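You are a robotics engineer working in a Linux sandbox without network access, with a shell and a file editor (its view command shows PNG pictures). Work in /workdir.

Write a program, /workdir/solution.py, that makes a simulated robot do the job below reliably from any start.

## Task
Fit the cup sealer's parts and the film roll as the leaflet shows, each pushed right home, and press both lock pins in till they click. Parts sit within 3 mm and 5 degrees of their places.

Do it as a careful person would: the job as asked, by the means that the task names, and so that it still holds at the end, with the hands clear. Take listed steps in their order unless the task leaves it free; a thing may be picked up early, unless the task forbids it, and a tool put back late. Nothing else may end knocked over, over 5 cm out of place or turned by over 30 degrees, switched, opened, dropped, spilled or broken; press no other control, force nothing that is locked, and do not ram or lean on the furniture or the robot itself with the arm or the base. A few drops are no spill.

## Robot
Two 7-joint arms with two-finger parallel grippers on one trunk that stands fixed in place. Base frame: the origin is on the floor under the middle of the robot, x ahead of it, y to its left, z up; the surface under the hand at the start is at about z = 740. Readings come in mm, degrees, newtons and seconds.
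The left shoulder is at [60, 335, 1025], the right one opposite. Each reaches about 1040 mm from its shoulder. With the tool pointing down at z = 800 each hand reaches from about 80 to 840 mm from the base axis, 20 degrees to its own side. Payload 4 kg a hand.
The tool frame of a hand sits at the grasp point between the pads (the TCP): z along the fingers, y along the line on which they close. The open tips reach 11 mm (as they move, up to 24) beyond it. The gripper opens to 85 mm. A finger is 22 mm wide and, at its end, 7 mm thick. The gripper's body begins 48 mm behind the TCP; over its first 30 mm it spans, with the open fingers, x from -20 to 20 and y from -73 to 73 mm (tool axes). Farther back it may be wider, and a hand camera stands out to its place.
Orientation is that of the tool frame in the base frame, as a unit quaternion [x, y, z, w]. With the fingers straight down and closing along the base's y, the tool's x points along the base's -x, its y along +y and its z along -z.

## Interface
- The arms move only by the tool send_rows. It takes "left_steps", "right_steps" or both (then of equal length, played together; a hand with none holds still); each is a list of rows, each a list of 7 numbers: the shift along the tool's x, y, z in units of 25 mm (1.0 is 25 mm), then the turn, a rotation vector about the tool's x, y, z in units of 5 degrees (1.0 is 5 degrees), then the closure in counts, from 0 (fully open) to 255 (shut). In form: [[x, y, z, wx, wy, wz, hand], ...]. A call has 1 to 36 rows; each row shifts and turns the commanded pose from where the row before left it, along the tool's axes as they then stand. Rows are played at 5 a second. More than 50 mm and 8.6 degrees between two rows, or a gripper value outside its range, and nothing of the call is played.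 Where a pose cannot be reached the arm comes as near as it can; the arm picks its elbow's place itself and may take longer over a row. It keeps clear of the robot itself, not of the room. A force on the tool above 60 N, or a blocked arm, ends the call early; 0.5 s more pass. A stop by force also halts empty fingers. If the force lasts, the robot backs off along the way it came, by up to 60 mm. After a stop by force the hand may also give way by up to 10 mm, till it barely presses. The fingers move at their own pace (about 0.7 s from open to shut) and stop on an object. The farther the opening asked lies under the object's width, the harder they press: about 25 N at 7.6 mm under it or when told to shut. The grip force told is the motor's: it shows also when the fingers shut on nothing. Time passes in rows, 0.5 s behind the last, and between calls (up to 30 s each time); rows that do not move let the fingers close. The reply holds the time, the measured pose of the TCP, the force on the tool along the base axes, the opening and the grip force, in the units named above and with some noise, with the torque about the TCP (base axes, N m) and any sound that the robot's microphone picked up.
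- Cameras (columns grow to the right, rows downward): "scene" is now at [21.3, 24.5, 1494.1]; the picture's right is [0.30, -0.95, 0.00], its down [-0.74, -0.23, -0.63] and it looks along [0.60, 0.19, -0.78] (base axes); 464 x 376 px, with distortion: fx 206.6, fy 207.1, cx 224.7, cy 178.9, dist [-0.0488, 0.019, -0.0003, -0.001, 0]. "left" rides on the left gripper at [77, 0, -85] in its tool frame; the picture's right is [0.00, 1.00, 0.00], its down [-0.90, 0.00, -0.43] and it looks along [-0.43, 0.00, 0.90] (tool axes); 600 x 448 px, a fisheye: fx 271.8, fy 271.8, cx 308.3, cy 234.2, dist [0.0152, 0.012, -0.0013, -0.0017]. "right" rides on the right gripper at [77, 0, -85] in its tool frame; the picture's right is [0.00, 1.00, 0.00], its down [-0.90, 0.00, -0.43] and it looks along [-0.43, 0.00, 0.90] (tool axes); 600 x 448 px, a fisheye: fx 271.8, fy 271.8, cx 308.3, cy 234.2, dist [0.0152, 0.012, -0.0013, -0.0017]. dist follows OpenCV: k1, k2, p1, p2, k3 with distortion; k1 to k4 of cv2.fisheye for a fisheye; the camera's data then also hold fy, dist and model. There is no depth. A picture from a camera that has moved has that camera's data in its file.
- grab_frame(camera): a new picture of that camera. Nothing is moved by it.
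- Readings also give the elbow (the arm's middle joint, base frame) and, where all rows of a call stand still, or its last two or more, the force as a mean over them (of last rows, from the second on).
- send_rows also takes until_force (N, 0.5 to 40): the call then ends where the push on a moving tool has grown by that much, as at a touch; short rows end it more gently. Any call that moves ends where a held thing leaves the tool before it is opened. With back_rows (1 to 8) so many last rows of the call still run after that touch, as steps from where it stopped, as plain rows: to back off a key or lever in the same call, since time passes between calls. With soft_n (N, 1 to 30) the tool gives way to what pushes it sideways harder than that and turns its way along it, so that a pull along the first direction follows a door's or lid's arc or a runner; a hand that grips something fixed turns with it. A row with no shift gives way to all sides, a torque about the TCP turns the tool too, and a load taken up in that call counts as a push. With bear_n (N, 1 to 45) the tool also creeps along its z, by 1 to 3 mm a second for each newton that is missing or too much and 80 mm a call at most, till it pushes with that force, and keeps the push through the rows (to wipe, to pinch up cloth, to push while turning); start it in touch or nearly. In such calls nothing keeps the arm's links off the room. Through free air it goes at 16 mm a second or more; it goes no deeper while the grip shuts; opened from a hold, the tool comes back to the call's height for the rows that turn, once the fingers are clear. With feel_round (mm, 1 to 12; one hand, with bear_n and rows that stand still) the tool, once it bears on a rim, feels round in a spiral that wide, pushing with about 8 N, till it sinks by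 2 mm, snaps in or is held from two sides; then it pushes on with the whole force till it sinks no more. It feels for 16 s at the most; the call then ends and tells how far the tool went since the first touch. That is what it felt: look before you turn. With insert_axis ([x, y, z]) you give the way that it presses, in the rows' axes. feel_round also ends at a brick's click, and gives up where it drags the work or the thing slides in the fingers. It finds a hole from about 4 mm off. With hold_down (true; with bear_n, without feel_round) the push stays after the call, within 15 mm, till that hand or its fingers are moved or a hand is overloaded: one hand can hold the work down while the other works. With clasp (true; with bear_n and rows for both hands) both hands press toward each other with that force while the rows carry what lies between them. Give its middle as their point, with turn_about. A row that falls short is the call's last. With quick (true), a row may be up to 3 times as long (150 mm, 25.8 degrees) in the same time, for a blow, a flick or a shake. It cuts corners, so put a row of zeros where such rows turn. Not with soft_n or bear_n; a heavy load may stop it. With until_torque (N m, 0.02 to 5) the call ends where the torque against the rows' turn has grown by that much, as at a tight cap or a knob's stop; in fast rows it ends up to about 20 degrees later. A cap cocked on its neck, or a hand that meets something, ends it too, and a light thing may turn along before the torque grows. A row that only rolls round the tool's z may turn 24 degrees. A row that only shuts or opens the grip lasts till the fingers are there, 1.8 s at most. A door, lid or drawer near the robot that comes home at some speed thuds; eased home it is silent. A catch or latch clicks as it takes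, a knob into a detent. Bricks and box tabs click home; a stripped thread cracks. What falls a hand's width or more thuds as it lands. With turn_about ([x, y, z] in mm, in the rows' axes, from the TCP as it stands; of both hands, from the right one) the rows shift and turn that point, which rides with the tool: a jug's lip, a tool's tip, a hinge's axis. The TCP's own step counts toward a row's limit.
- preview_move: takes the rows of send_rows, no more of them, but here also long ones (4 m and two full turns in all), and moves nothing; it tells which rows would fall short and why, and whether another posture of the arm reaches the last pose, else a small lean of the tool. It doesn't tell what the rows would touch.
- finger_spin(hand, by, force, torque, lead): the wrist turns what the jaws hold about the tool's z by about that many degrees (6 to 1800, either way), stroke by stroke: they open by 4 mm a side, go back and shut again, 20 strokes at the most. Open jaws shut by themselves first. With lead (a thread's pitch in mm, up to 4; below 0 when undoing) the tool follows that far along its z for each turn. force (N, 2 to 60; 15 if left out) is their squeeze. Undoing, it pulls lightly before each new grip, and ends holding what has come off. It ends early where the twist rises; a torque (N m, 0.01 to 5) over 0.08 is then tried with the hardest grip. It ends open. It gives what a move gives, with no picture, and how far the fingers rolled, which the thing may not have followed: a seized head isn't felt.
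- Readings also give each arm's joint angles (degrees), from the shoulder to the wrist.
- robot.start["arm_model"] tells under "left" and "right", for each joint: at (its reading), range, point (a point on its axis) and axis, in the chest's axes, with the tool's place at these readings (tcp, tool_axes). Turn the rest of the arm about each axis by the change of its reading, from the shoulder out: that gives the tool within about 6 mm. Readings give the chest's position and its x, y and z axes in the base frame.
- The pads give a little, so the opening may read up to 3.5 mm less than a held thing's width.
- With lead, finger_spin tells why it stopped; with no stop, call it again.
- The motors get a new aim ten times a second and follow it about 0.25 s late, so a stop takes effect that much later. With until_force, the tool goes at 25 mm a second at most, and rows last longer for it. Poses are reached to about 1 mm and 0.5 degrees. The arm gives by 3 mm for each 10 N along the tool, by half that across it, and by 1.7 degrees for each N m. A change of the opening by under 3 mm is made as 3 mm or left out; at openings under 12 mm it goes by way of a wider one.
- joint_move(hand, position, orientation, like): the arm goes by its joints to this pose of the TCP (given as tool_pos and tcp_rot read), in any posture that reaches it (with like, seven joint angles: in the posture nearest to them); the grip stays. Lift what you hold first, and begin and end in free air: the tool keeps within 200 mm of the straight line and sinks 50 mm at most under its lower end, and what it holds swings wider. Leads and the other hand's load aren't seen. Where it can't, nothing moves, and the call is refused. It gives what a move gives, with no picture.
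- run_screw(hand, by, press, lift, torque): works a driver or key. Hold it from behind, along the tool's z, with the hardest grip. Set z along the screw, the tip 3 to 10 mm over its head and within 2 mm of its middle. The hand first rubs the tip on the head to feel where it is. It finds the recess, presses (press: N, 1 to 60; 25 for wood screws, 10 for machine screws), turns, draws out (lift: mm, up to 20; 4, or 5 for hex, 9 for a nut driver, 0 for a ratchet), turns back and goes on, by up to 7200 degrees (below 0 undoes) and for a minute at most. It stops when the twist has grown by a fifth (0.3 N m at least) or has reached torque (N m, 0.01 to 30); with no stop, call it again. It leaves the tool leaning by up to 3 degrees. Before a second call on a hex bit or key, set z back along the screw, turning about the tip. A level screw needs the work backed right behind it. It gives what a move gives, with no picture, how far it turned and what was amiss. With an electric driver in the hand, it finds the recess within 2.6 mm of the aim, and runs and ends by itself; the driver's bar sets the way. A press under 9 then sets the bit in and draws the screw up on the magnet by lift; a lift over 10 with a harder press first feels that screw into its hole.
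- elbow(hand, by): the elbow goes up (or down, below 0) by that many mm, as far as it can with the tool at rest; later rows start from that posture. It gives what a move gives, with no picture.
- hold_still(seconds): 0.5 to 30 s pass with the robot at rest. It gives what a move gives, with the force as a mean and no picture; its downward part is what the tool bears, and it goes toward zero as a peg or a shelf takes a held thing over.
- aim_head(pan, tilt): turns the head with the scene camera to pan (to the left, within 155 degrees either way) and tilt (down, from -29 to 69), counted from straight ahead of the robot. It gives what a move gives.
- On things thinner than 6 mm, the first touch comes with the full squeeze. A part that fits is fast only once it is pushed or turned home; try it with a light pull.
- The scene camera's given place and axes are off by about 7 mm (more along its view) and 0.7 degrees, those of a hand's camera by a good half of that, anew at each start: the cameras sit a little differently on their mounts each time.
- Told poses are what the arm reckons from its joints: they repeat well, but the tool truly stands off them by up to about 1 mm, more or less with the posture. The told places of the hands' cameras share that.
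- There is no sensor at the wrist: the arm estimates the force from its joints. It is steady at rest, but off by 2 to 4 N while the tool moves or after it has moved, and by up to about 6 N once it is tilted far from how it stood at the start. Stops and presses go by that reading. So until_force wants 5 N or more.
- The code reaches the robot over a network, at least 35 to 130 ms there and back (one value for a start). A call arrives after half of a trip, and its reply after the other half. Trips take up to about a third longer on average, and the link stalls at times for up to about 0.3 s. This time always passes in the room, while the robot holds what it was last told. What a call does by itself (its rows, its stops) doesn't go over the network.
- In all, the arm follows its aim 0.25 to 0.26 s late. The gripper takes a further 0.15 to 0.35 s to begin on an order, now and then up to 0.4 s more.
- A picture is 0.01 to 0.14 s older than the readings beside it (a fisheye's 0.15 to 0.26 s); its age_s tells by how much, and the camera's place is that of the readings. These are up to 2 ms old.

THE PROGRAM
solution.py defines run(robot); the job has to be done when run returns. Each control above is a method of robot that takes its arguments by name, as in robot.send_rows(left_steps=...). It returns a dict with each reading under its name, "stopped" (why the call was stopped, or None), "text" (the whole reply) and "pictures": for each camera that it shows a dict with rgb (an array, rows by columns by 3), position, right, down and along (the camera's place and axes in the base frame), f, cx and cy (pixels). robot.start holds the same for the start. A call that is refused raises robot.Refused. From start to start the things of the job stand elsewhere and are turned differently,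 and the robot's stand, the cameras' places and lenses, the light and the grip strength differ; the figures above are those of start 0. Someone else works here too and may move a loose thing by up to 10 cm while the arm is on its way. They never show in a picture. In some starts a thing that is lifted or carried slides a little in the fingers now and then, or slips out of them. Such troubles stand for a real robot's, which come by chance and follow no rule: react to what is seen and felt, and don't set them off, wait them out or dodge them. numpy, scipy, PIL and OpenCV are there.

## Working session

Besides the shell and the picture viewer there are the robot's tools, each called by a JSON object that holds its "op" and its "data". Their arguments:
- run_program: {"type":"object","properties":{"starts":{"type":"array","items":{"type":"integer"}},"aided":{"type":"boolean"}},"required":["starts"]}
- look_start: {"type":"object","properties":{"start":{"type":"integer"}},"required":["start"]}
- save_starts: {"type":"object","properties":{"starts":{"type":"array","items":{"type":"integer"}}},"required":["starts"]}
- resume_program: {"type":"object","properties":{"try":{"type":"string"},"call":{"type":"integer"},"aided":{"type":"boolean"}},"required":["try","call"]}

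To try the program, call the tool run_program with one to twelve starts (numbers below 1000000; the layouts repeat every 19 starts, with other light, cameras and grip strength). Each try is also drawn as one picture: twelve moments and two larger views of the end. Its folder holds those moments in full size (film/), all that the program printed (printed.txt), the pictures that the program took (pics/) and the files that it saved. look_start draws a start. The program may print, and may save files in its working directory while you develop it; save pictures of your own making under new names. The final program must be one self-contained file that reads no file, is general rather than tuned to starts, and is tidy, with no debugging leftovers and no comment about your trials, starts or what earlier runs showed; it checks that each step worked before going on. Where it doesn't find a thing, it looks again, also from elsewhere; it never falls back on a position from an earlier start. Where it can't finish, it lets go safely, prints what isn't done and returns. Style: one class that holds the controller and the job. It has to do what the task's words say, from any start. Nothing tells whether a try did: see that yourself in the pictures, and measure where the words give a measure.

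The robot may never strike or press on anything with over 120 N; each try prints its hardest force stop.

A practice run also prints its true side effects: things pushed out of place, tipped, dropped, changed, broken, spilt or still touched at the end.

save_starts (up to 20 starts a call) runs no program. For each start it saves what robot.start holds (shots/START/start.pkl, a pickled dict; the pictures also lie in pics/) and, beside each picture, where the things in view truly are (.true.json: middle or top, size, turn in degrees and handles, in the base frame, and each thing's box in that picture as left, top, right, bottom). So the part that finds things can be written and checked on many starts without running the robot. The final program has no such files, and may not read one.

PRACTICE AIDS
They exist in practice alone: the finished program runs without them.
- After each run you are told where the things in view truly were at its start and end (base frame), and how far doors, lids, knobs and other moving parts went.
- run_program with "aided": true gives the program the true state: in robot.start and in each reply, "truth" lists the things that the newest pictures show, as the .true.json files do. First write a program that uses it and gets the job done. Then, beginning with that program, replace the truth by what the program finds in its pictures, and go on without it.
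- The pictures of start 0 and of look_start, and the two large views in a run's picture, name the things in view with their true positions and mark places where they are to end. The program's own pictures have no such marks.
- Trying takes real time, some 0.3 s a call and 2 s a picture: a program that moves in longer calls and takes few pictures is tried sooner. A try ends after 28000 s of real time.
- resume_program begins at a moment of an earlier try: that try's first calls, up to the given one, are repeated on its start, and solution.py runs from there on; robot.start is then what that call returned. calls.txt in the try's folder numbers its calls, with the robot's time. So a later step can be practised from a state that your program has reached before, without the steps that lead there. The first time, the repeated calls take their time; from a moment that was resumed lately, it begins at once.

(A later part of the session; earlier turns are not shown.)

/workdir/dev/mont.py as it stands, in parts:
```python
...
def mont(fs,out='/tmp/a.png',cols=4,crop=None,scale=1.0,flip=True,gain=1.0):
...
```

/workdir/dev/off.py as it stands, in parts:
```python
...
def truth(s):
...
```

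```bash
cd /workdir/dev; cat p4_job.py
```

```text
# ---------------------------------------------------------------- the controller and the job

TABLE_Z = 740.0
ROBOT_BODY = [tube(35, (700, 1600), at=(-70, 0, 0))] + [tube(55, (700, 1090), at=(60, y, 0)) for y in (-335, 335)]
Plan = namedtuple("Plan", "cost thing hand grasp spin posture short")


class SealerAssembly:
    """Finds the sealer and its parts, plans the arms' moves among them, and fits one part after the other."""

    def __init__(self, robot):
        self.robot, self.now = robot, robot.start
        chest = pose(self.now["chest position"], np.transpose(self.now["chest axes"]))
        self.arms = {hand: arm_from(self.now["arm_model"][hand], chest) for hand in HANDS}
        self.closure = dict.fromkeys(HANDS, 0)
        self.mounts = {camera: pose() for camera in HANDS + ("scene",)}
        self.held = dict.fromkeys(HANDS)  # a thing whose pose is in the tool's frame
        self.sealer = None
        self.fixtures = []
        self.loose = []
        self.fitted = []
        self.random = np.random.default_rng(0)

    # ---- readings and plain moves

    def joints(self, hand):
        return np.array(self.now[hand + "_joint angles"], float)

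    def tool(self, hand):
        return pose(self.now[hand + "_tool_pos"], Rotation.from_quat(self.now[hand + "_tcp_rot"]).as_matrix())

    def opening(self, hand):
        return float(np.clip(self.now[hand + "_opening"], 0, 85.4))

    def force(self, hand):
        return np.array(self.now[hand + "_contact_force"], float)

    def call(self, control, **arguments):
        self.now = getattr(self.robot, control)(**arguments)
        return self.now["stopped"]

    def play(self, hand, poses, **options):
        """Leads the tool through the poses, a row for each; tells why it was stopped, if it was."""
        chain_of_poses = [self.tool(hand)] + list(poses)
        rows = [[*(untwist(inverse(A) @ B) / (25, 25, 25, 5, 5, 5)).tolist(), self.closure[hand]]
                for A, B in zip(chain_of_poses, chain_of_poses[1:])]
        for i in range(0, len(rows), 36):
            if self.call("send_rows", **{hand + "_steps": rows[i:i + 36]}, **options):
                return self.now["stopped"]
        return None

    def glide(self, hand, goal, step=18.0, **options):
        return self.play(hand, line(self.tool(hand), goal, step, step / 3), **options)

    def nudge(self, hand, offset, step=10.0, **options):
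        return self.glide(hand, pose(offset) @ self.tool(hand), step, **options)

    def settle_at(self, hand, goal):
        """Goes to a pose in free air and takes up what the arm falls short of it."""
        for _ in range(3):
            miss = untwist(inverse(self.tool(hand)) @ goal)
            if np.linalg.norm(miss[:3]) < 0.3 and np.linalg.norm(miss[3:]) < 0.15:
                return
            if self.glide(hand, goal, 12):
                raise RuntimeError(f"the {hand} hand was stopped on its way: {self.now['stopped']}")

    def set_grip(self, hand, opening):
        self.closure[hand] = int(np.clip(round(255 * (1 - opening / 85.4)), 0, 255))
        self.play(hand, [self.tool(hand)])

    # ---- what is in the way

    def bodies(self, without=None):
        """All that stands on the table, as solids with their poses."""
        things = [(PARTS[thing.kind], thing.pose) for thing in self.loose if thing is not without]
        return self.fixtures + things + self.machine()

    def machine(self):
        if self.sealer is None:
            return []
        return [(SEALER, self.sealer)] + [(PARTS[part.kind], self.sealer @ part.pose) for part in self.fitted]

    def robot_bodies(self, hand):
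        """The robot's stand and the arm that is not this hand's."""
        other = HANDS[hand == "left"]
        points, _, T = (a[0] for a in joint_frames(self.arms[other], self.joints(other)))
        limbs = ((points[1], points[3], 60), (points[3], points[5], 55), (points[5], points[6], 55),
                 (points[6], T[:3, 3] + 10 * T[:3, 2], 95))
        return [(ROBOT_BODY, pose())] + [([tube(r, (-35, np.linalg.norm(b - a) + 20))], aimed(a, b - a, unit((3, 8, 1))))
                                         for a, b, r in limbs]

    def arm_room(self, hand, q):
        """The room that postures leave between the arm's links, the things, the table and the robot itself."""
        points, _, T = joint_frames(self.arms[hand], q)
        links, wrist = link_balls(points), carry_balls(T, WRIST_BALLS)
        room = np.minimum(clearance(links, self.bodies()), (links[..., 2] - links[..., 3]).min(1) - TABLE_Z - 15)
        outer = np.concatenate([links[:, 10:], wrist], 1)
        room = np.minimum(room, clearance(np.concatenate([links[:, 3:10], outer], 1), self.robot_bodies(hand), 50) - 10)
        upper, outer = links[:, :5, None], outer[:, None, 6:]
        own = np.linalg.norm(upper[..., :3] - outer[..., :3], axis=-1) - upper[..., 3] - outer[..., 3]
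        return np.minimum(room, own.min((1, 2)) - 10)

    def tool_room(self, balls, poses, bodies, floor=TABLE_Z + 10):
        if not len(poses):
            return np.zeros(poses.shape[:-2])
        balls = carry_balls(poses.reshape(-1, 4, 4), balls)
        room = np.minimum(clearance(balls, bodies), (balls[..., 2] - balls[..., 3]).min(1) - floor)
        return room.reshape(poses.shape[:-2])

    def room(self, hand, q):
        """The room that postures leave round the arm, the hand and what it holds."""
        balls, held = hand_balls(self.opening(hand)), self.held[hand]
        if held:
            balls = np.vstack([balls, carry_balls(held.pose[None], balls_of(PARTS[held.kind]))[0]])
        T = joint_frames(self.arms[hand], q)[2]
        room = self.tool_room(balls, T, self.bodies() + self.robot_bodies(hand), TABLE_Z)
        return np.minimum(room, self.arm_room(hand, q))

    # ---- planning the arms' moves

    def postures_for(self, hand, paths):
        """For paths of the tool (n, m, 4, 4): the best posture to begin each in, and its cost (inf for none)."""
        arm = self.arms[hand]
        best, costs = np.zeros((len(paths), 7)), np.full(len(paths), np.inf)
        if not len(paths):
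            return best, costs
        index, first = postures(arm, paths[:, 0])
        q, room, spare = first, np.full(len(first), 40.0), np.full(len(first), 15.0)
        for k in range(paths.shape[1]):
            if not len(q):
                return best, costs
            q, miss = follow(arm, q, paths[index, k])
            room, spare = np.minimum(room, self.arm_room(hand, q)), np.minimum(spare, slack(arm, q))
            keep = (miss < 3) & (room > 10) & (spare > 0) & (np.abs(q[:, 3]) > 20) & (np.abs(q - first).max(1) < 70)
            index, first, q, room, spare = (a[keep] for a in (index, first, q, room, spare))
        cost = (np.abs(first - self.joints(hand)) @ (0.08, 0.08, 0.07, 0.05, 0.05, 0.05, 0.06) + 0.8 * (40 - room)
                + (15 - spare) + 0.04 * (1450 - joint_frames(arm, q)[0][:, 3, 2]))
        for i in np.argsort(-cost):
            best[index[i]], costs[index[i]] = first[i], cost[i]
        return best, costs

    def route(self, hand, goal, margin=20.0):
        """Postures by which the arm gets to a posture, straight from one to the next; None if none are found."""
        arm, ends = self.arms[hand], np.array([self.joints(hand), goal])
        end_room = self.room(hand, ends)

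        def free(q):
            need = (end_room - 2 + 0.7 * np.abs(q[:, None] - ends).max(2)).min(1)
            return self.room(hand, q) >= np.minimum(need, margin)

        def clear(a, b):
            """Which straight legs are free, tried at ever finer spacing."""
            good, length = np.ones(len(a), bool), np.abs(b - a).max(1)
            for parts in 2 ** np.arange(1, 9):
                i = np.flatnonzero(good & (length > parts))
                if len(i):
                    q = a[i, None] + (np.arange(1, parts, 2) / parts)[:, None] * (b - a)[i, None]
                    good[i] = free(q.reshape(-1, 7)).reshape(len(i), -1).all(1)
            return good

        def apart(a, b):
            return np.linalg.norm((a[:, None] - b) * (1, 1, 0.8, 0.8, 0.6, 0.6, 0.4), axis=2)

        ways, tried = [[[end]] for end in ends], set()
        for _ in range(10):
            tips = [np.array([way[-1] for way in tree]) for tree in ways]
            spent = [np.array([sum(apart(a[None], b[None])[0, 0] + 10 for a, b in zip(way, way[1:])) for way in tree])
                     for tree in ways]
            total = spent[0][:, None] + spent[1] + 1.5 * apart(*tips)
            pairs = [p for p in zip(*np.unravel_index(np.argsort(total, None), total.shape)) if p not in tried][:150]
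            tried.update(pairs)
            for few in (np.array(pairs[k:k + 25]) for k in range(0, len(pairs), 25)):
                for i, j in few[clear(tips[0][few[:, 0]], tips[1][few[:, 1]])][:1]:
                    return (ways[0][i] + ways[1][j][::-1])[1:]
            for tree, own, far in zip(ways, tips, tips[::-1]):
                parents = self.random.integers(len(own), size=48)
                q = own[parents]
                offsets = self.random.normal(0, 45, (24, 3)) + (-10, 0, 70)
                goals = np.array([pose(offset) for offset in offsets]) @ joint_frames(arm, q[:24])[2]
                toward = far[self.random.integers(len(far), size=24)] - q[24:]
                q = np.vstack([follow(arm, q[:24], goals, 3)[0],
                               q[24:] + toward * self.random.random((24, 7)) * 0.6 + self.random.normal(0, 10, (24, 7))])
                keep = np.flatnonzero((slack(arm, q) > -4) & (np.abs(q[:, 3]) > 15) & (self.room(hand, q) > margin + 5))
                tree += [tree[parents[i]] + [q[i]] for i in keep[clear(own[parents[keep]], q[keep])]]
        return None

    def travel(self, hand, goal):
        """Takes the arm to a posture round all that is in the way; tells whether it got there."""
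        for _ in range(3):
            way = self.route(hand, goal)
            if way is None:
                return False
            if all(self.swing(hand, q) for q in way):
                return True
        return False

    def swing(self, hand, goal):
        start = self.joints(hand)
        for q in np.linspace(start, goal, int(np.abs(goal - start).max() / 60) + 2)[1:]:
            T = joint_frames(self.arms[hand], q)[2][0]
            try:
                self.call("joint_move", hand=hand, position=T[:3, 3].tolist(), like=q.tolist(),
                          orientation=Rotation.from_matrix(T[:3, :3]).as_quat().tolist())
            except self.robot.Refused:
                return False
            self.check_hold(hand)
            if self.now["stopped"] or np.abs(self.joints(hand) - q).max() > 15:
                return False
        return True

    def reach_any(self, hand, goals, costs=0.0):
        """Takes the tool to the best of the poses that it can get to."""
        goals = np.array(goals)
        free = self.tool_room(hand_balls(self.opening(hand)), goals, self.bodies() + self.robot_bodies(hand)) > 25
        q, cost = self.postures_for(hand, goals[free][:, None])
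        cost = cost + np.broadcast_to(costs, len(goals))[free]
        return any(np.isfinite(cost[i]) and self.travel(hand, q[i]) for i in np.argsort(cost)[:3])

    def park(self, hand):
        side = 1 if hand == "left" else -1
        if side * self.tool(hand)[1, 3] > 480 and self.tool(hand)[2, 3] > 1120:
            return
        goals = [aimed((x, side * y, 1180), -Z, heading(a)) for x, y in ((330, 560), (420, 520)) for a in range(0, 360, 45)]
        if not self.reach_any(hand, goals):
            raise RuntimeError(f"the {hand} hand finds no way out to the side")

    def check_hold(self, hand):
        held = self.held[hand]
        if held and self.opening(hand) < max(held.width - 6, 0.4 * held.width):
            self.held[hand] = None
            raise RuntimeError(f"the {held.kind} slipped out of the fingers")

    # ---- looking

    def picture(self, camera):
        self.call("hold_still", seconds=0.5)
        return self.view_at(camera, self.robot.grab_frame(camera=camera)["pictures"][camera])

    def view_at(self, camera, taken):
        balls = []
        for hand in HANDS:
            near = np.vstack([finger_balls(self.opening(hand)), PALM_BALLS]) + (0, 0, 0, 2)
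            balls.append(carry_balls(self.tool(hand)[None], near if hand == camera else np.vstack([near, WRIST_BALLS]))[0])
            balls.append(link_balls(joint_frames(self.arms[hand], self.joints(hand))[0])[0, :16 if hand == camera else 20])
        return view_of(camera, taken, np.vstack(balls))

    def eye(self, view):
        return view.pose @ self.mounts[view.camera]

    def view_from(self, hand, target, way, distance, rolls=range(0, 360, 45)):
        """A picture of a point, taken from about that way and distance; None if the hand can't get there."""
        goals, costs = [], []
        across = unit(np.cross(way, Z) + 1e-3 * X)
        for lean, cost in ((0, 0), (0.25 * Z, 15), (0.25 * across, 20), (-0.25 * across, 20), (0.6 * Z, 35)):
            for roll in rolls:
                back = unit(unit(way) + lean)
                goals.append(aimed(target + distance * back, -back, across) @ turn(Z, roll) @ turn(X, -12)
                             @ inverse(CAMERA_MOUNT))
                costs.append(cost)
        return self.picture(hand) if self.reach_any(hand, goals, costs) else None

    def calibrate(self):
        """Measures the sealer's pose together with how the hands' cameras sit on their mounts."""
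        views = []
        for hand in HANDS:
            self.set_grip(hand, 85.4)
            middle = carry(self.sealer, (0, -10, 170))
            own_side = 30 if hand == "left" else -30
            front = np.degrees(np.arctan2(-self.sealer[1, 1], -self.sealer[0, 1]))
            front = np.clip(front % 360, 120, 240)
            for azimuth, rise, distance, rolls in ((front - own_side, 65, 330, range(0, 360, 45)),
                                                   (front, 45, 300, (90, 270)), (front - 2 * own_side, 30, 280, (0, 180))):
                views.append(self.view_from(hand, middle, heading(azimuth, rise), distance, rolls))
            self.park(hand)
        views = [view for view in views if view]
        self.fit_mounts(views)

    def fit_mounts(self, views):
        def mount(x, camera):
            return twist(x[6:12] if camera == "left" else x[12:18])

        sights = [Sight(v, SEALER, lambda x, v=v: (v.pose @ mount(x, v.camera), self.sealer @ twist(x[:6])), ()) for v in views]
        sigma = [8, 8, 3, 0.03, 0.03, 2] + 2 * [4, 4, 4, 0.5, 0.5, 0.5]
        fit = fit_outlines(sights, sigma, (16, 12, 8, 5, 3))
        sights += [Sight(v._replace(balls=np.zeros((0, 4))), OPEN_FINGERS,
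                         lambda x, v=v: (CAMERA_MOUNT @ mount(x, v.camera), pose()), ()) for v in views]
        fit = fit_outlines(sights, sigma, (5, 3, 2, 2), fit.x)
        self.sealer = self.sealer @ twist(fit.x[:6])
        self.mounts.update({hand: mount(fit.x, hand) for hand in HANDS})
        return fit

    def refine(self, thing, views, slack_mm=8.0, reaches=(14, 8, 5, 3, 2)):
        """Fits a thing that rests on the table to the pictures; gives its pose and how well that fits."""
        def place(x):
            return pose(x[:3]) @ thing.pose @ pose(axes=thing.pose[:3, :3].T @ twist(np.r_[0, 0, 0, x[3:]])[:3, :3] @ thing.pose[:3, :3])

        others = self.bodies(without=thing)
        sights = [Sight(v, PARTS[thing.kind], lambda x, v=v: (self.eye(v), place(x)), others) for v in views]
        fit = fit_outlines(sights, (slack_mm, slack_mm, 2, 0.5, 0.5, 5), reaches)
        return place(fit.x), fit

    def sight_held(self, hand, views):
        """Measures how the held part sits in the fingers, and the sealer's pose as this arm now reckons it."""
        held = self.held[hand]
        contact = shift(z=finger_tip(held.width) - 10)

        def in_hand(x):
            return contact @ twist(x[6:]) @ inverse(contact) @ held.pose

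        sights = []
        for view, tool in views:
            load = [(PARTS[held.kind], tool @ held.pose)]
            sights.append(Sight(view, SEALER, lambda x, v=view: (self.eye(v), self.sealer @ twist(x[:6])), self.bodies()[:0] + self.machine()[1:] + load))
            sights.append(Sight(view, PARTS[held.kind], lambda x, v=view, T=tool: (self.eye(v), T @ in_hand(x)), self.machine()))
        fit = fit_outlines(sights, [1, 1, 0.7, 0.1, 0.1, 0.2, 2, 0.7, 2, 1, 3, 1], (10, 6, 3, 2))
        return self.sealer @ twist(fit.x[:6]), in_hand(fit.x), fit

    # ---- planning a step

    def pick_paths(self, thing, grasp):
        """The tool's ways down to a thing for each of its turns, and the room that the hand has on them."""
        ends = np.array([thing.pose @ turn(Z, spin) @ grasp.pose for spin in SPINS[thing.kind]])
        paths = np.array([shift(z=z) @ ends for z in (100, 70, 40, 20, 0)]).swapaxes(0, 1)
        floor = lowest(thing.kind, thing.pose)
        room = np.minimum(self.tool_room(finger_balls(grasp.opening), paths, self.bodies(thing), floor - 12),
                          self.tool_room(BODY_BALLS, paths, self.bodies())).min(1)
        return paths, np.where(self.tool_room(finger_balls(grasp.width), ends, [], floor) > 0, room, -1)

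    def fit_paths(self, step, in_hand, opening, short=0):
        """The tool's ways to a part's place for each of its turns, and the room that the hand has on them."""
        corners = [pose(offset) for offset in step.way_in + [short * unit(step.way_in[-1])]]
        offsets = corners[:1] + [T for A, B in zip(corners, corners[1:]) for T in line(A, B, 30)]
        places = self.sealer @ np.array(offsets) @ step.home
        paths = np.array([places @ turn(Z, spin) @ inverse(in_hand) for spin in self.spins_at(step)])
        room = np.full(len(paths), self.tool_room(balls_of(PARTS[step.kind]), places, self.fixtures, 0).min())
        for k in range(len(places) - 1, -1, -1):
            left = room > 5
            room[left] = np.min([room[left], self.tool_room(BODY_BALLS, paths[left, k], self.bodies()),
                                 self.tool_room(finger_balls(opening), paths[left, k], self.bodies()) + 3], 0)
        return paths, room

    def best_of(self, hand, groups):
        """For groups of paths with their room: each group's best path as its cost, its index and its posture."""
        paths, room = (np.concatenate(a) for a in zip(*groups))
        free = room > 5
        q, cost = np.zeros((len(paths), 7)), np.full(len(paths), np.inf)
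        q[free], cost[free] = self.postures_for(hand, paths[free])
        cost = (cost + 3 * np.maximum(16 - room, 0)).reshape(len(groups), -1)
        return [(c.min(), c.argmin(), qs[c.argmin()]) for c, qs in zip(cost, q.reshape(len(groups), -1, 7))]

    def plans(self, step, things):
        """The ways in which a hand can pick one of the things and then fit it, best first."""
        grasps, found = GRASPS[step.kind], []
        picks = {hand: [] for hand in HANDS}
        for thing in things:
            ways = [self.pick_paths(thing, grasp) for grasp in grasps]
            for hand in HANDS:
                picks[hand] += [(i, Plan(grasps[i].cost + cost, thing, hand, grasps[i], SPINS[step.kind][k], q, 0))
                                for i, (cost, k, q) in enumerate(self.best_of(hand, ways)) if np.isfinite(cost)]
        for short in step.shorts:
            ways = {i: self.fit_paths(step, inverse(grasps[i].pose), grasps[i].width + 7, short)
                    for i in {i for hand in HANDS for i, _ in picks[hand]}}
            for hand in (hand for hand in HANDS if picks[hand]):
                tried = sorted({i for i, _ in picks[hand]})
                costs = {i: best[0] for i, best in zip(tried, self.best_of(hand, [ways[i] for i in tried]))}
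                found += [plan._replace(cost=plan.cost + costs[i] + 20 * (short > 0), short=short)
                          for i, plan in picks[hand] if np.isfinite(costs[i])]
            if found and min(plan.cost for plan in found) < 90:
                break
        return sorted(found, key=lambda plan: plan.cost)

    @staticmethod
    def spins_at(step):
        return range(0, 360, {"pan": 360, "roller": 10}.get(step.kind, 15))

    # ---- the job

    def pick(self, thing, plan):
        hand, grasp = plan.hand, plan.grasp
        self.set_grip(hand, grasp.opening)
        if not self.travel(hand, plan.posture):
            raise RuntimeError(f"the {hand} hand finds no way to the {thing.kind}")
        views = []
        for height in (35, 0):
            views.append(self.picture(hand))
            thing.pose, fit = self.refine(thing, views)
            goal = thing.pose @ turn(Z, plan.spin) @ grasp.pose
            self.settle_at(hand, shift(z=max(height, 12)) @ goal)
        if self.glide(hand, goal, 5, until_force=8):
            raise RuntimeError(f"the fingers met something on the way to the {thing.kind}")
        self.set_grip(hand, 0)
        self.loose = [other for other in self.loose if other is not thing]
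        self.held[hand] = SimpleNamespace(kind=thing.kind, width=grasp.width, pose=inverse(self.tool(hand)) @ thing.pose)
        self.nudge(hand, 40 * Z, 8)
        self.nudge(hand, 60 * Z, 15)
        self.check_hold(hand)

    def place(self, step, plan):
        hand, held = plan.hand, self.held[plan.hand]
        cost, i, posture = self.best_of(hand, [self.fit_paths(step, held.pose, held.width + 7, plan.short)])[0]
        if not np.isfinite(cost) or not self.travel(hand, posture):
            raise RuntimeError(f"the {hand} hand finds no way to the place of the {step.name}")
        sealer, views = self.sealer, []

        def goal(offset):
            return sealer @ pose(offset) @ step.home @ turn(Z, self.spins_at(step)[i]) @ inverse(held.pose)

        for offset in step.way_in[1:]:
            views.append((self.picture(hand), self.tool(hand)))
            sealer, held.pose, fit = self.sight_held(hand, views[-2:])
            self.settle_at(hand, goal(offset))
        views.append((self.picture(hand), self.tool(hand)))
        sealer, held.pose, fit = self.sight_held(hand, views[-2:])
        self.settle_at(hand, goal(step.way_in[-1]))
        out = unit(step.way_in[-1])
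        self.slide_in(hand, step, goal, out, plan.short)
        self.picture(hand)
        self.held[hand] = None
        self.set_grip(hand, held.width + 9)
        self.fitted.append(SimpleNamespace(kind=step.kind, pose=pose(plan.short * out) @ step.home))
        for offset in step.way_in[::-1]:
            self.glide(hand, goal(offset))
        self.picture(hand)

    def slide_in(self, hand, step, goal, out, short):
        self.glide(hand, goal((short or -6) * out), 4, until_force=12)

    def push(self, step):
        part, options = self.fitted[-1], []
        pushes = PUSHES[step.kind]
        self.fitted.pop()
        ways = [self.fit_paths(step, inverse(p.pose), p.opening) for p in pushes]
        self.fitted.append(part)
        for hand in HANDS:
            options += [(cost + p.cost, hand, p, i, q) for p, (cost, i, q) in zip(pushes, self.best_of(hand, ways))]
        cost, hand, push, i, q = min(options, key=lambda option: option[0])
        self.park(HANDS[hand == "left"])
        self.set_grip(hand, push.opening)
        self.travel(hand, q)
        out = unit(step.way_in[-1])
        def goal(offset):
            return self.sealer @ pose(offset) @ step.home @ turn(Z, self.spins_at(step)[i]) @ push.pose
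        self.settle_at(hand, goal(out * 35))
        self.slide_in(hand, step, goal, out, 0)
        part.pose = step.home
        self.glide(hand, goal(out * 70))
        self.picture(hand)

    def do(self, step):
        plan = self.plans(step, [thing for thing in self.loose if thing.kind == step.kind])[0]
        self.park(HANDS[plan.hand == "left"])
        self.pick(plan.thing, plan)
        self.place(step, plan)
        if plan.short:
            self.push(step)
```

```bash
cd /workdir/dev; cat d_common.py d1.py mk.sh off.py fake.py t_det.py mont.py
```

```text
import time, pickle, os, traceback
np.set_printoptions(precision=2, suppress=True, linewidth=200)
KIND={'cup sealer':'sealer','drip pan':'pan','cup ring':'ring','guide roller':'roller','inner reel disc':'inner disc','sealing film roll':'roll','outer reel disc':'outer disc','take-up spool':'spool','lock pin':'pin'}
def true_things(now):
    tr=now.get('truth') or []; tr=tr['things'] if isinstance(tr,dict) else tr; out=[]
    for t in tr:
        if t['name'] not in KIND: continue
        c=t['centre']; T=pose((c[0],c[1],t['foot_top_z'][0]))@turn(Z,t['yaw'])
        if t['tilt']>45: T=pose(c)@turn(Z,t['yaw']-90)@turn(Y,90)@shift(0,0,-22.5)
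        out.append(SimpleNamespace(kind=KIND[t['name']],pose=T))
    return out
class Counting:
    def __init__(s,robot,n=0): s.r=robot; s.n=n; s.start=robot.start; s.Refused=robot.Refused; s.t=0
    def __getattr__(s,name):
        f=getattr(s.r,name)
        def g(**k):
            s.n+=1; t=time.time()
            try: return f(**k)
            except s.Refused as e: print('   REFUSED',name,e); raise
            finally: s.t+=time.time()-t
        return g
_fit=fit_outlines; DBG={'n':0,'on':True}
def fit_outlines(sights,sigma,reaches=(10,6,3,2),start=None):
    f=_fit(sights,sigma,reaches,start)
    if DBG['on'] and len(sights):
        ims={}
        for s in sights:
            k=id(s.view.rgb)
            if k not in ims: ims[k]=cv2.resize((255*np.clip(s.view.rgb/255,0,1)**0.7).astype('u1')[:,:,::-1],None,fx=2,fy=2,interpolation=cv2.INTER_CUBIC)
            e,T=s.place(f.x); P,px,n,t,_=outline(s.view,e,s.solids,T,s.others); o,c=edge_offsets(s.view,px,n,t,2)
            for p,oo,cc in zip(px,o,c): cv2.circle(ims[k],tuple(np.round((p+.5)*2-.5).astype(int).tolist()),1,(0,255,0) if cc>.3 and abs(oo)<1 else (255,0,255) if cc>.3 else (255,160,0),-1)
        for i,im in enumerate(list(ims.values())[-8 if len(ims)>3 else -1:]): cv2.imwrite(f'fit_{DBG["r"].n:03d}_{i}.jpg',im)
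    return f
def freeze(o):
    if isinstance(o,tuple) and hasattr(o,'_fields'): return ('__nt',type(o).__name__,[freeze(a) for a in o])
    if isinstance(o,SimpleNamespace): return ('__ns',freeze(o.__dict__))
    if isinstance(o,(list,tuple)): return type(o)(freeze(a) for a in o)
    if isinstance(o,dict): return {k:freeze(a) for k,a in o.items()}
    return o
def thaw(o):
    if isinstance(o,tuple) and len(o) and isinstance(o[0],str) and o[0]=='__nt': return globals()[o[1]](*[thaw(a) for a in o[2]])
    if isinstance(o,tuple) and len(o) and isinstance(o[0],str) and o[0]=='__ns': return SimpleNamespace(**thaw(o[1]))
    if isinstance(o,(list,tuple)): return type(o)(thaw(a) for a in o)
    if isinstance(o,dict): return {k:thaw(a) for k,a in o.items()}
    return o
class Dev(SealerAssembly):
    def __init__(s,robot,state=None):
        if state:
            s.__dict__.update(thaw(pickle.load(open(state,'rb')))); s.robot=Counting(robot,s.robot); s.now=robot.start
        else: super().__init__(Counting(robot))
        DBG['r']=s.robot; s.t0=time.time()
    def log(s,*a): print(f'[{s.robot.n} {s.now["clock"]:.0f}s]',*a)
    def save(s,name):
        d={k:v for k,v in s.__dict__.items() if k!='now'}; d['robot']=s.robot.n; pickle.dump(freeze(d),open(f'state_{name}.pkl','wb')); s.log('SAVED',name,f'real {time.time()-s.t0:.0f}s robot {s.robot.t:.0f}s')
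    def call(s,control,**k):
        r=super().call(control,**k)
        if r or 'until_force' in k or 'bear_n' in k or 'sound' in s.now:
            h=k.get('hand') or ('left' if 'left_steps' in k else 'right')
            s.log('  ',control,{a:b for a,b in k.items() if 'steps' not in a and a not in('like','position','orientation')},'stop:',r,'F',s.force(h),{a:b for a,b in s.now.items() if not a.startswith(('left','right','chest','head')) and a not in('text','pictures','clock','stopped','truth')})
        return r
    def set_grip(s,h,o):
        super().set_grip(h,o); s.log('  grip',h,f'{o:.1f} ->',s.opening(h),s.now[h+'_grasp_force'])
    def refine(s,thing,views,*a,**k):
        T,f=super().refine(thing,views,*a,**k); s.log('  refine',thing.kind,'d',f.x,'at',T[:3,3],'share',f.shares,f.counts); return T,f
    def sight_held(s,h,views):
        r=super().sight_held(h,views); f=r[2]; s.log('  sight S',f.x[:6],'held',f.x[6:],'sd',np.sqrt(np.diag(f.spread))[6:],f.shares,f.counts); return r
    def fit_mounts(s,views):
        f=super().fit_mounts(views); s.log('mounts',f.x.reshape(3,6),np.sqrt(np.diag(f.spread)).reshape(3,6),f.shares,f.counts,untwist(s.sealer),sep='\n') if 0 else print('mounts\n',f.x.reshape(3,6),'\nsd\n',np.sqrt(np.diag(f.spread)).reshape(3,6),'\n',f.shares,f.counts,untwist(s.sealer)); return f
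    def plans(s,step,things):
        t=time.time(); o=super().plans(step,things)
        if o: p=o[0]; g=p.grasp.pose; s.log(f'PLAN {step.name} {p.hand} cost {p.cost:.0f} tilt {angle(g[:3,2],-Z):.0f} w {p.grasp.width} cam {"up" if g[2,0]>0.01 else "dn"} short {p.short} n={len(o)} {time.time()-t:.1f}s')
        return o
    def route(s,h,goal,*a):
        t=time.time(); w=super().route(h,goal,*a); s.log('  route',h,None if w is None else len(w),f'{np.abs(goal-s.joints(h)).max():.0f}deg {time.time()-t:.1f}s'); return w
    def from_truth(s):
        th=true_things(s.now); s.sealer=[t.pose for t in th if t.kind=='sealer'][0]; s.loose=[t for t in th if t.kind!='sealer']
        r=min([t.pose for t in th if t.kind=='roller'],key=lambda T:T[1,3]); s.fixtures=[(LEAFLET,pose((r[0,3]+89,r[1,3]+672,740))@turn(Y,27))]+[([tube(6,(0,32))],t.pose) for t in th if t.kind=='roller' and 0]
        print([t.kind for t in th])
class D1(Dev):
    def slide_in(s,h,step,goal,out,short):
        s.call('hold_still',seconds=0.5); f0=s.force(h); R=s.sealer[:3,:3]
        def rep(): s.call('hold_still',seconds=0.5); s.log('   at',(s.tool(h)[:3,3]-goal((0,0,0))[:3,3])@R,'dF',(s.force(h)-f0)@R,'open',s.opening(h))
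        for d in (step.travel-10,short+10,short or -6):
            if d<short and short or d>step.travel: continue
            st=s.glide(h,goal(d*out),4,until_force=12); rep()
            if st: break
        print(s.now['text'][:100] if 0 else '')
    def pick(s,thing,plan):
        super().pick(thing,plan); s.call('hold_still',seconds=0.5); s.log('  lifted F',s.force(plan.hand),s.opening(plan.hand))
def run(robot):
    d=D1(robot); d.from_truth()
    for h in HANDS: d.nudge(h,Z*max(0,1200-d.tool(h)[2,3]),20)
    for h in HANDS: d.park(h)
    d.calibrate()
    for k,step in enumerate(STEPS):
        d.save(k)
        try: d.do(step)
        except Exception: traceback.print_exc(); print(traceback.format_exc()); break
#!/bin/bash
cd /workdir/dev; cat p1_geom.py p2_vis.py p3_models.py p4_job.py "$@" > ../solution.py; python -m py_compile ../solution.py && rm -rf ../__pycache__
import json,pickle,sys,time
exec(''.join(open(f'/workdir/dev/{f}.py').read() for f in ('p1_geom','p2_vis','p3_models','p4_job')))
np.set_printoptions(precision=1,suppress=True,linewidth=170)
KIND={'cup sealer':'sealer','drip pan':'pan','cup ring':'ring','guide roller':'roller','inner reel disc':'inner disc','sealing film roll':'roll','outer reel disc':'outer disc','take-up spool':'spool','lock pin':'pin'}
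def truth(s):
    seen={}
    for c in ['scene','left','right']:
        for t in json.load(open(f'/workdir/shots/{s}/pics/000_{c}.true.json'))['things']: seen[(t['name'],tuple(t['centre']))]=t
    out=[]
    for t in seen.values():
        if t['name'] not in KIND: continue
        c=t['centre']; T=pose((c[0],c[1],t['foot_top_z'][0]))@turn(Z,t['yaw'])
        if t['tilt']>45: T=pose(c)@turn(Z,t['yaw']-90)@turn(Y,90)@shift(0,0,-22.5)
        out.append((KIND[t['name']],T))
    return out
def world(s):
    st=pickle.load(open(f'/workdir/shots/{s}/start.pkl','rb')); j=SealerAssembly(SimpleNamespace(start=dict(st))); tr=truth(s)
    j.sealer=[T for k,T in tr if k=='sealer'][0]; j.loose=[SimpleNamespace(kind=k,pose=T) for k,T in tr if k!='sealer']
    r=min([T for k,T in tr if k=='roller'],key=lambda T:T[1,3]); j.fixtures=[(LEAFLET,pose((r[0,3]+89,r[1,3]+672,740))@turn(Y,27))]
    return j
if __name__=='__main__':
  for s in map(int,sys.argv[1:]):
    j=world(s); print('layout',s,j.sealer[:2,3],np.degrees(np.arctan2(j.sealer[1,0],j.sealer[0,0])).round())
    for h,sd in zip(HANDS,(1,-1)):
        q,c=j.postures_for(h,np.array([aimed((330,sd*560,1180),-Z,heading(a)) for a in range(0,360,45)])[:,None]); j.now[h+'_joint angles']=q[c.argmin()]
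    for step in STEPS:
        t0=time.time(); ths=[t for t in j.loose if t.kind==step.kind]; o=j.plans(step,ths)
        if not o: print('  ',step.name,'NONE'); th=(ths or [None])[0]
        else:
            p=o[0]; th=p.thing; g=p.grasp.pose
            print(f'   {step.name:20s} {p.hand:5s} cost {p.cost:3.0f} tilt {angle(g[:3,2],-Z):2.0f} w {p.grasp.width:2.0f} cam {"up" if g[2,0]>0.01 else "dn"} short {p.short:2d} n={sum(a.hand=="left" for a in o)},{sum(a.hand=="right" for a in o)} {time.time()-t0:.1f}s')
        j.loose=[t for t in j.loose if t is not th]; j.fitted.append(SimpleNamespace(kind=step.kind,pose=step.home))
# kinematic stand-in for the robot: tests the planning only
import json,pickle,sys,time
exec(''.join(open(f'/workdir/dev/{f}.py').read() for f in ('p1_geom','p2_vis','p3_models','p4_job','d_common')))
from off import truth
np.set_printoptions(precision=1,suppress=True,linewidth=170)
class Fake:
    class Refused(Exception): pass
    def __init__(s,n):
        s.start=dict(pickle.load(open(f'/workdir/shots/{n}/start.pkl','rb'))); s.st=dict(s.start); chest=pose(s.st['chest position'],np.transpose(s.st['chest axes']))
        s.arms={h:arm_from(s.st['arm_model'][h],chest) for h in HANDS}; s.job=None; s.worst=99
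    def setq(s,h,q):
        T=joint_frames(s.arms[h],q)[2][0]; s.st[h+'_joint angles']=q.tolist(); s.st[h+'_tool_pos']=T[:3,3].tolist(); s.st[h+'_tcp_rot']=Rotation.from_matrix(T[:3,:3]).as_quat().tolist()
    def joint_move(s,hand,position,orientation,like):
        s.st['clock']+=0.6+np.abs(np.array(like)-s.st[hand+'_joint angles']).max()/17; s.setq(hand,np.array(like)); return dict(s.st)
    def hold_still(s,seconds): s.st['clock']+=seconds+.5; return dict(s.st)
    def aim_head(s,**k): return dict(s.st)
    def send_rows(s,**k):
        for h in HANDS:
            if h+'_steps' in k:
                q=np.array([s.st[h+'_joint angles']]); T=joint_frames(s.arms[h],q)[2][0]
                for r in k[h+'_steps']:
                    assert np.linalg.norm(r[:3])<=2 and np.linalg.norm(r[3:6])<=(1.72 if np.abs(r[:5]).max()>1e-6 else 4.8),r
                    T=T@twist(np.array(r[:6])*(25,25,25,5,5,5)); q,m=follow(s.arms[h],q,T[None],3); s.st['clock']+=.2
                    if m[0]>2 or slack(s.arms[h],q)[0]<-5: print('   !! row',m,slack(s.arms[h],q))
                s.setq(h,q[0]); s.st['clock']+=.6; o=85.4*(1-r[6]/255)
                s.st[h+'_opening']=s.width if r[6]==255 and s.width else o
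        return dict(s.st)
    width=0
if __name__=='__main__':
  class F(Dev):
    def picture(s,c): s.call('hold_still',seconds=.5); s.pics+=1; return 1
    pics=0
    def fit_mounts(s,v): print('views',len(v))
    def refine(s,t,v,*a,**k): return t.pose,None
    def sight_held(s,h,v): return s.sealer,s.held[h].pose,None
    def call(s,c,**k): return SealerAssembly.call(s,c,**k)
    def set_grip(s,h,o): SealerAssembly.set_grip(s,h,o)
    def pick(s,t,p): s.robot.r.width=p.grasp.width; super().pick(t,p); s.robot.r.width=p.grasp.width
    def route(s,h,goal,*a):
        t=time.time(); w=SealerAssembly.route(s,h,goal,*a)
        if w is None or time.time()-t>1.5:
            s.log('  route',h,w and len(w),'rooms',s.room(h,np.array([s.joints(h),goal])),s.joints(h),goal,f'{time.time()-t:.1f}s')
        return w
  for n in map(int,sys.argv[1:]):
    print('layout',n); r=Fake(n); d=F(r); tr=truth(n)
    d.sealer=[T for k,T in tr if k=='sealer'][0]; d.loose=[SimpleNamespace(kind=k,pose=T) for k,T in tr if k!='sealer']
    ro=min([T for k,T in tr if k=='roller'],key=lambda T:T[1,3]); d.fixtures=[(LEAFLET,pose((ro[0,3]+89,ro[1,3]+672,740))@turn(Y,27))]
    for h in HANDS: d.nudge(h,Z*max(0,1200-d.tool(h)[2,3]),20)
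    for h in HANDS: d.park(h)
    d.calibrate()
    for step in STEPS:
        try: d.do(step)
        except Exception as e:
            print('FAIL',step.name,repr(e)); d.held=dict.fromkeys(HANDS)
            for h in HANDS: r.setq(h,np.array(r.start[h+'_joint angles'])); d.now=dict(r.st); d.nudge(h,Z*60); d.park(h)
            if len(d.fitted)<=STEPS.index(step): d.fitted.append(SimpleNamespace(kind=step.kind,pose=step.home))
    print('clock',d.now['clock'],'calls',d.robot.n,'pics',d.pics)
from off import *
def views_of(s):
    st=pickle.load(open(f'/workdir/shots/{s}/start.pkl','rb')); j=SealerAssembly(SimpleNamespace(start=dict(st)))
    return j,[j.view_at(c,st['pictures'][c]) for c in ('left','right','scene')]
def yaw(T): return np.degrees(np.arctan2(T[1,0],T[0,0]))
if __name__=='__main__':
  for s in map(int,sys.argv[1:]):
    j,vs=views_of(s); S=[T for k,T in truth(s) if k=='sealer'][0]
    t=time.time(); f=scan(vs,[v.pose for v in vs],SEALER,[turn(Z,a) for a in range(0,360,10)],grid((300,850),(-350,350),740,12),12)
    print(s,[(np.r_[T[:2,3]-S[:2,3],(yaw(T)-yaw(S)+180)%360-180]).round().tolist() for T in f[:4]],f'{time.time()-t:.1f}s',[np.r_[untwist(inverse(CAMERA_MOUNT)@inverse(j.tool(v.camera))@v.pose)].round(2).tolist() for v in vs[:1]])
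import sys,cv2,numpy as np,glob
def mont(fs,out='/tmp/a.png',cols=4,crop=None,scale=1.0,flip=True,gain=1.0):
    ims=[]
    for f in fs:
        im=cv2.imread(f) if isinstance(f,str) else f
        if flip: im=im[::-1,::-1]
        if crop: im=im[crop[1]:crop[3],crop[0]:crop[2]]
        im=cv2.resize(im,None,fx=scale,fy=scale,interpolation=cv2.INTER_CUBIC if scale>1 else cv2.INTER_AREA)
        if gain!=1: im=(255*np.clip(im/255.,0,1)**(1/gain)).astype('u1')
        im=im.copy()
        if isinstance(f,str): cv2.putText(im,f.split('/')[-1][:-4],(3,14),0,0.5,(0,255,255),1)
        ims.append(im)
    while len(ims)%cols: ims.append(ims[0]*0)
    cv2.imwrite(out,np.vstack([np.hstack(ims[i:i+cols]) for i in range(0,len(ims),cols)]))
```

View /workdir/start0/pics/000_scene.png

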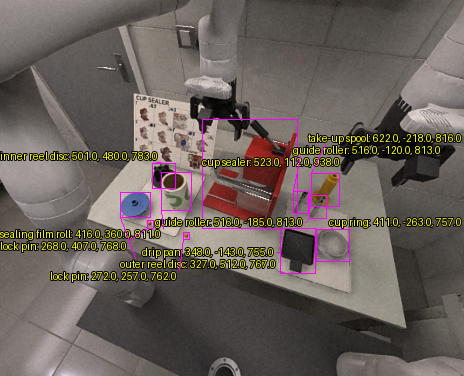

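```bash
cd /workdir/dev; export OMP_NUM_THREADS=1 OPENBLAS_NUM_THREADS=1; cat > /tmp/l.py <<'E'
import sys; sys.path.insert(0,'/workdir/dev')
from off import *
for s in range(19):
    st=pickle.load(open(f'/workdir/shots/{s}/start.pkl','rb'))
    tr=truth(s); tr.sort(key=lambda a:a[0])
    print(s,' '.join(f"{k[:5]}({T[0,3]:.0f},{T[1,3]:.0f},{T[2,3]:.0f}|{np.degrees(np.arctan2(T[1,0],T[0,0])):.0f})" if k in('sealer','pan') else f"{k[:5]}({T[0,3]:.0f},{T[1,3]:.0f},{T[2,3]:.0f})" for k,T in tr))
    print('     L',np.round(st['left_tool_pos']),'R',np.round(st['right_tool_pos']),st['head pan, tilt'],np.round(st['chest position']))
E
python /tmp/l.py; ls ../runs ../runs/008_start2 | head -80; python - <<'E'
import json
print(json.dumps(json.load(open('/workdir/shots/1/pics/000_scene.true.json')))[:3000])
E
```

```text
0 inner(501,480,746) outer(327,512,746) pan(348,-143,746|-90) pin(268,407,746) pin(272,257,740) ring(411,-263,746) roll(416,360,746) rolle(516,-120,746) rolle(516,-185,746) seale(523,112,740|176) spool(622,-218,740)
     L [ 426.  172. 1146.] R [ 340. -162. 1199.] [17.6, 51.1] [   0.   -0. 1025.]
1 inner(485,384,746) outer(297,408,746) pan(348,-243,746|-90) pin(328,276,746) pin(238,254,754) ring(344,-379,746) roll(402,263,746) rolle(516,-220,746) rolle(516,-285,746) seale(477,-2,740|-94) spool(641,-315,740)
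     L [ 363.   98. 1182.] R [ 393. -238. 1142.] [5.9, 49.4] [   0.   -0. 1025.]
2 inner(601,480,746) outer(431,480,746) pan(448,-143,746|-90) pin(349,391,740) pin(397,372,746) ring(511,-263,746) roll(516,360,746) rolle(616,-120,746) rolle(616,-185,746) seale(582,89,740|-90) spool(621,-275,746)
     L [ 397.  232. 1112.] R [ 357. -116. 1200.] [12.9, 47.8] [   0.   -0. 1025.]
3 inner(551,430,746) outer(403,459,746) pan(398,-193,746|-90) pin(277,327,740) pin(358,155,740) ring(461,-313,746) roll(466,310,746) rolle(566,-170,746) rolle(566,-235,746) seale(533,66,740|-89) spool(571,-325,746)
     L [ 352.  132. 1192.] R [ 326. -187. 1200.] [7.0, 50.4] [   0.   -0. 1025.]
4 inner(551,430,746) outer(399,450,746) pan(398,-193,746|-90) pin(297,331,740) pin(325,184,740) ring(461,-313,746) roll(466,310,746) rolle(566,-170,746) rolle(566,-235,746) seale(536,62,740|-90) spool(722,-350,740)
     L [ 348.  145. 1170.] R [ 338. -165. 1187.] [7.8, 48.8] [   0.   -0. 1025.]
5 inner(501,430,746) outer(331,430,746) pan(348,-193,746|-90) pin(351,236,740) pin(254,220,740) ring(411,-313,746) roll(416,310,746) rolle(516,-170,746) rolle(516,-235,746) seale(478,54,740|-88) spool(618,-253,740)
     L [ 349.  141. 1187.] R [ 348. -144. 1191.] [9.6, 51.4] [  -0.    0. 1025.]
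6 inner(642,484,746) outer(440,515,746) pan(498,-143,746|-90) pin(485,352,746) pin(416,313,746) ring(561,-263,746) roll(561,361,746) rolle(666,-120,746) rolle(666,-185,746) seale(682,108,740|-89) spool(614,-390,740)
     L [ 419.  190. 1112.] R [ 434. -151. 1112.] [7.9, 39.9] [  -0.   -0. 1025.]
7 inner(501,430,746) outer(309,448,746) pan(348,-193,746|-90) pin(249,258,740) pin(246,186,740) ring(411,-313,746) roll(416,310,746) rolle(516,-170,746) rolle(516,-235,746) seale(481,49,740|-93) spool(542,-427,740)
     L [ 432.  157. 1111.] R [ 409. -212. 1151.] [5.1, 51.4] [   0.    0. 1025.]
8 inner(501,380,746) outer(319,416,746) pan(354,-245,746|93) pin(273,305,746) pin(280,35,740) ring(400,-379,746) roll(416,260,746) rolle(516,-220,746) rolle(516,-285,746) seale(474,-4,740|-91) spool(521,-375,746)
     L [ 375.   28. 1240.] R [ 394. -238. 1146.] [5.0, 51.6] [  -0.    0. 1025.]
9 inner(496,480,746) outer(327,492,746) pan(348,-143,746|-90) pin(278,406,746) pin(307,142,740) ring(411,-263,746) roll(403,366,746) rolle(516,-120,746) rolle(516,-185,746) seale(547,100,740|-10) spool(521,-275,746)
     L [ 429.  166. 1113.] R [ 422. -182. 1136.] [9.2, 49.5] [  -0.    0. 1025.]
10 inner(493,435,746) outer(323,442,746) pan(348,-193,746|-90) pin(261,350,746) pin(330,283,746) ring(411,-313,746) roll(403,319,746) rolle(516,-170,746) rolle(516,-235,746) seale(490,50,740|-91) spool(521,-325,746)
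     L [ 440.  132. 1112.] R [ 403. -221. 1142.] [7.9, 51.0] [  -0.    0. 1025.]
11 inner(551,480,746) outer(351,519,746) pan(398,-143,746|-90) pin(395,358,746) pin(294,282,740) ring(461,-263,746) roll(466,360,746) rolle(566,-120,746) rolle(566,-185,746) seale(475,101,740|1) spool(768,-271,740)
     L [ 344.  152. 1208.] R [ 354. -127. 1195.] [13.8, 50.8] [   0.    0. 1025.]
12 inner(485,429,746) outer(335,444,746) pan(358,-187,746|-90) pin(319,349,746) pin(293,129,740) ring(394,-325,745) roll(396,312,746) rolle(526,-164,746) rolle(526,-229,746) seale(468,69,740|-90) spool(531,-319,746)
     L [ 447.  108. 1112.] R [ 340. -162. 1196.] [6.5, 51.7] [   0.    0. 1025.]
13 inner(501,430,746) outer(350,449,746) pan(348,-193,746|-90) pin(300,348,746) pin(310,67,740) ring(411,-313,746) roll(416,310,746) rolle(516,-170,746) rolle(516,-235,746) seale(501,54,740|-93) spool(521,-325,746)
     L [ 369.   73. 1195.] R [ 341. -158. 1176.] [8.3, 51.0] [  -0.    0. 1025.]
14 inner(501,480,746) outer(341,514,746) pan(348,-143,746|-90) pin(245,400,740) pin(281,229,740) ring(350,-276,746) roll(416,360,746) rolle(516,-120,746) rolle(516,-185,746) seale(484,99,740|-88) spool(643,-237,740)
     L [ 416.  197. 1112.] R [ 359. -114. 1198.] [12.3, 51.6] [   0.    0. 1025.]
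15 inner(551,380,746) outer(381,380,746) pan(398,-243,746|-90) pin(285,308,740) pin(326,232,746) ring(461,-363,746) roll(466,260,746) rolle(566,-220,746) rolle(566,-285,746) seale(520,7,740|-86) spool(716,-374,740)
     L [ 452.   85. 1112.] R [ 325. -190. 1202.] [2.0, 49.6] [  -0.    0. 1025.]
16 inner(601,430,746) outer(401,466,746) pan(448,-193,746|-90) pin(345,240,740) pin(366,69,740) ring(511,-313,746) roll(516,310,746) rolle(616,-170,746) rolle(616,-235,746) seale(562,61,740|-92) spool(800,-150,740)
     L [ 355.  123. 1165.] R [ 392. -240. 1174.] [9.8, 49.9] [  -0.   -0. 1025.]
17 inner(533,386,746) outer(363,392,746) pan(398,-243,746|-90) pin(360,232,746) pin(332,154,740) ring(461,-363,746) roll(444,269,746) rolle(566,-220,746) rolle(566,-285,746) seale(663,0,740|-172) spool(571,-375,746)
     L [ 372.   55. 1146.] R [ 331. -179. 1197.] [2.7, 46.6] [  -0.    0. 1025.]
18 inner(595,433,746) outer(425,433,746) pan(448,-193,746|-90) pin(430,311,746) pin(384,90,740) ring(417,-323,746) roll(509,313,746) rolle(616,-170,746) rolle(616,-235,746) seale(563,51,740|-89) spool(789,-349,740)
     L [ 451.   92. 1112.] R [ 334. -174. 1183.] [7.6, 47.9] [  -0.    0. 1025.]
../runs:
002_start1
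003_start1
004_start1
005_start1
006_start5
007_start5
008_start2
008_start5

../runs/008_start2:
calls.txt
film
film.png
fit_037_0.jpg
fit_037_1.jpg
fit_037_2.jpg
fit_037_3.jpg
fit_037_4.jpg
fit_037_5.jpg
fit_042_0.jpg
fit_047_0.jpg
fit_058_0.jpg
fit_063_0.jpg
fit_068_0.jpg
fit_073_0.jpg
fit_097_0.jpg
fit_102_0.jpg
fit_114_0.jpg
fit_119_0.jpg
fit_124_0.jpg
fit_147_0.jpg
fit_152_0.jpg
fit_166_0.jpg
fit_171_0.jpg
fit_193_0.jpg
fit_198_0.jpg
fit_210_0.jpg
fit_215_0.jpg
fit_240_0.jpg
fit_245_0.jpg
fit_259_0.jpg
fit_264_0.jpg
fit_287_0.jpg
fit_292_0.jpg
fit_306_0.jpg
fit_311_0.jpg
fit_347_0.jpg
fit_352_0.jpg
pics
printed.txt
solution.py
state_0.pkl
state_1.pkl
state_2.pkl
state_3.pkl
state_4.pkl
state_5.pkl
state_6.pkl
{"time_s": 0.0, "things": [{"name": "cup sealer", "centre": [477.0, -2.0, 938.0], "size": [300.0, 280.0, 397.0], "yaw": -94.0, "tilt": 0, "foot_top_z": [740.0, 1137.0], "box": [201, 137, 289, 253]}, {"name": "drip pan", "centre": [348.0, -243.0, 755.0], "size": [112.0, 148.0, 18.0], "yaw": -90.0, "tilt": 0, "foot_top_z": [746.0, 764.0], "box": [284, 230, 319, 272]}, {"name": "cup ring", "centre": [344.0, -379.0, 757.0], "size": [116.0, 116.0, 22.0], "yaw": -79.0, "tilt": 0, "foot_top_z": [746.0, 768.0], "box": [322, 239, 357, 272]}, {"name": "guide roller", "centre": [516.0, -220.0, 813.0], "size": [18.0, 17.0, 135.0], "yaw": -90.0, "tilt": 0, "foot_top_z": [746.0, 881.0], "box": [287, 191, 301, 214]}, {"name": "guide roller", "centre": [516.0, -285.0, 813.0], "size": [18.0, 17.0, 135.0], "yaw": -90.0, "tilt": 0, "foot_top_z": [746.0, 881.0], "box": [303, 193, 318, 216]}, {"name": "inner reel disc", "centre": [485.0, 384.0, 783.0], "size": [116.0, 116.0, 75.0], "yaw": -89.0, "tilt": 0, "foot_top_z": [746.0, 821.0], "box": [135, 191, 160, 218]}, {"name": "sealing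 film roll", "centre": [402.0, 263.0, 811.0], "size": [96.0, 96.0, 130.0], "yaw": -89.0, "tilt": 0, "foot_top_z": [746.0, 876.0], "box": [150, 197, 183, 238]}, {"name": "outer reel disc", "centre": [297.0, 408.0, 767.0], "size": [116.0, 116.0, 43.0], "yaw": 118.0, "tilt": 0, "foot_top_z": [746.0, 789.0], "box": [106, 229, 140, 260]}, {"name": "take-up spool", "centre": [641.0, -315.0, 816.0], "size": [80.0, 80.0, 153.0], "yaw": 75.0, "tilt": 0, "foot_top_z": [740.0, 893.0], "box": [299, 167, 322, 199]}, {"name": "lock pin", "centre": [328.0, 276.0, 768.0], "size": [16.0, 16.0, 45.0], "yaw": 172.0, "tilt": 0, "foot_top_z": [746.0, 791.0], "box": [158, 237, 163, 243]}, {"name": "lock pin", "centre": [260.0, 257.0, 754.0], "size": [16.0, 16.0, 45.0], "yaw": 97.0, "tilt": 90, "foot_top_z": [743.0, 765.0], "box": [160, 254, 165, 267]}, {"name": "right sealer tray", "centre": [416.0, -305.0, 758.0], "size": [250.0, 310.0, 36.0], "yaw": -90.0, "tilt": 0, "foot_top_z": [740.0, 776.0], "box": [278, 201, 359, 282]}]}
```

```bash
cd /workdir/dev; python - <<'E'
from mont import mont
mont([f'/workdir/shots/{s}/pics/000_{c}.png' for s in (1,9,17) for c in ('left','right')],cols=2,flip=False,scale=1.0)
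E
```

```text
(no output)
```

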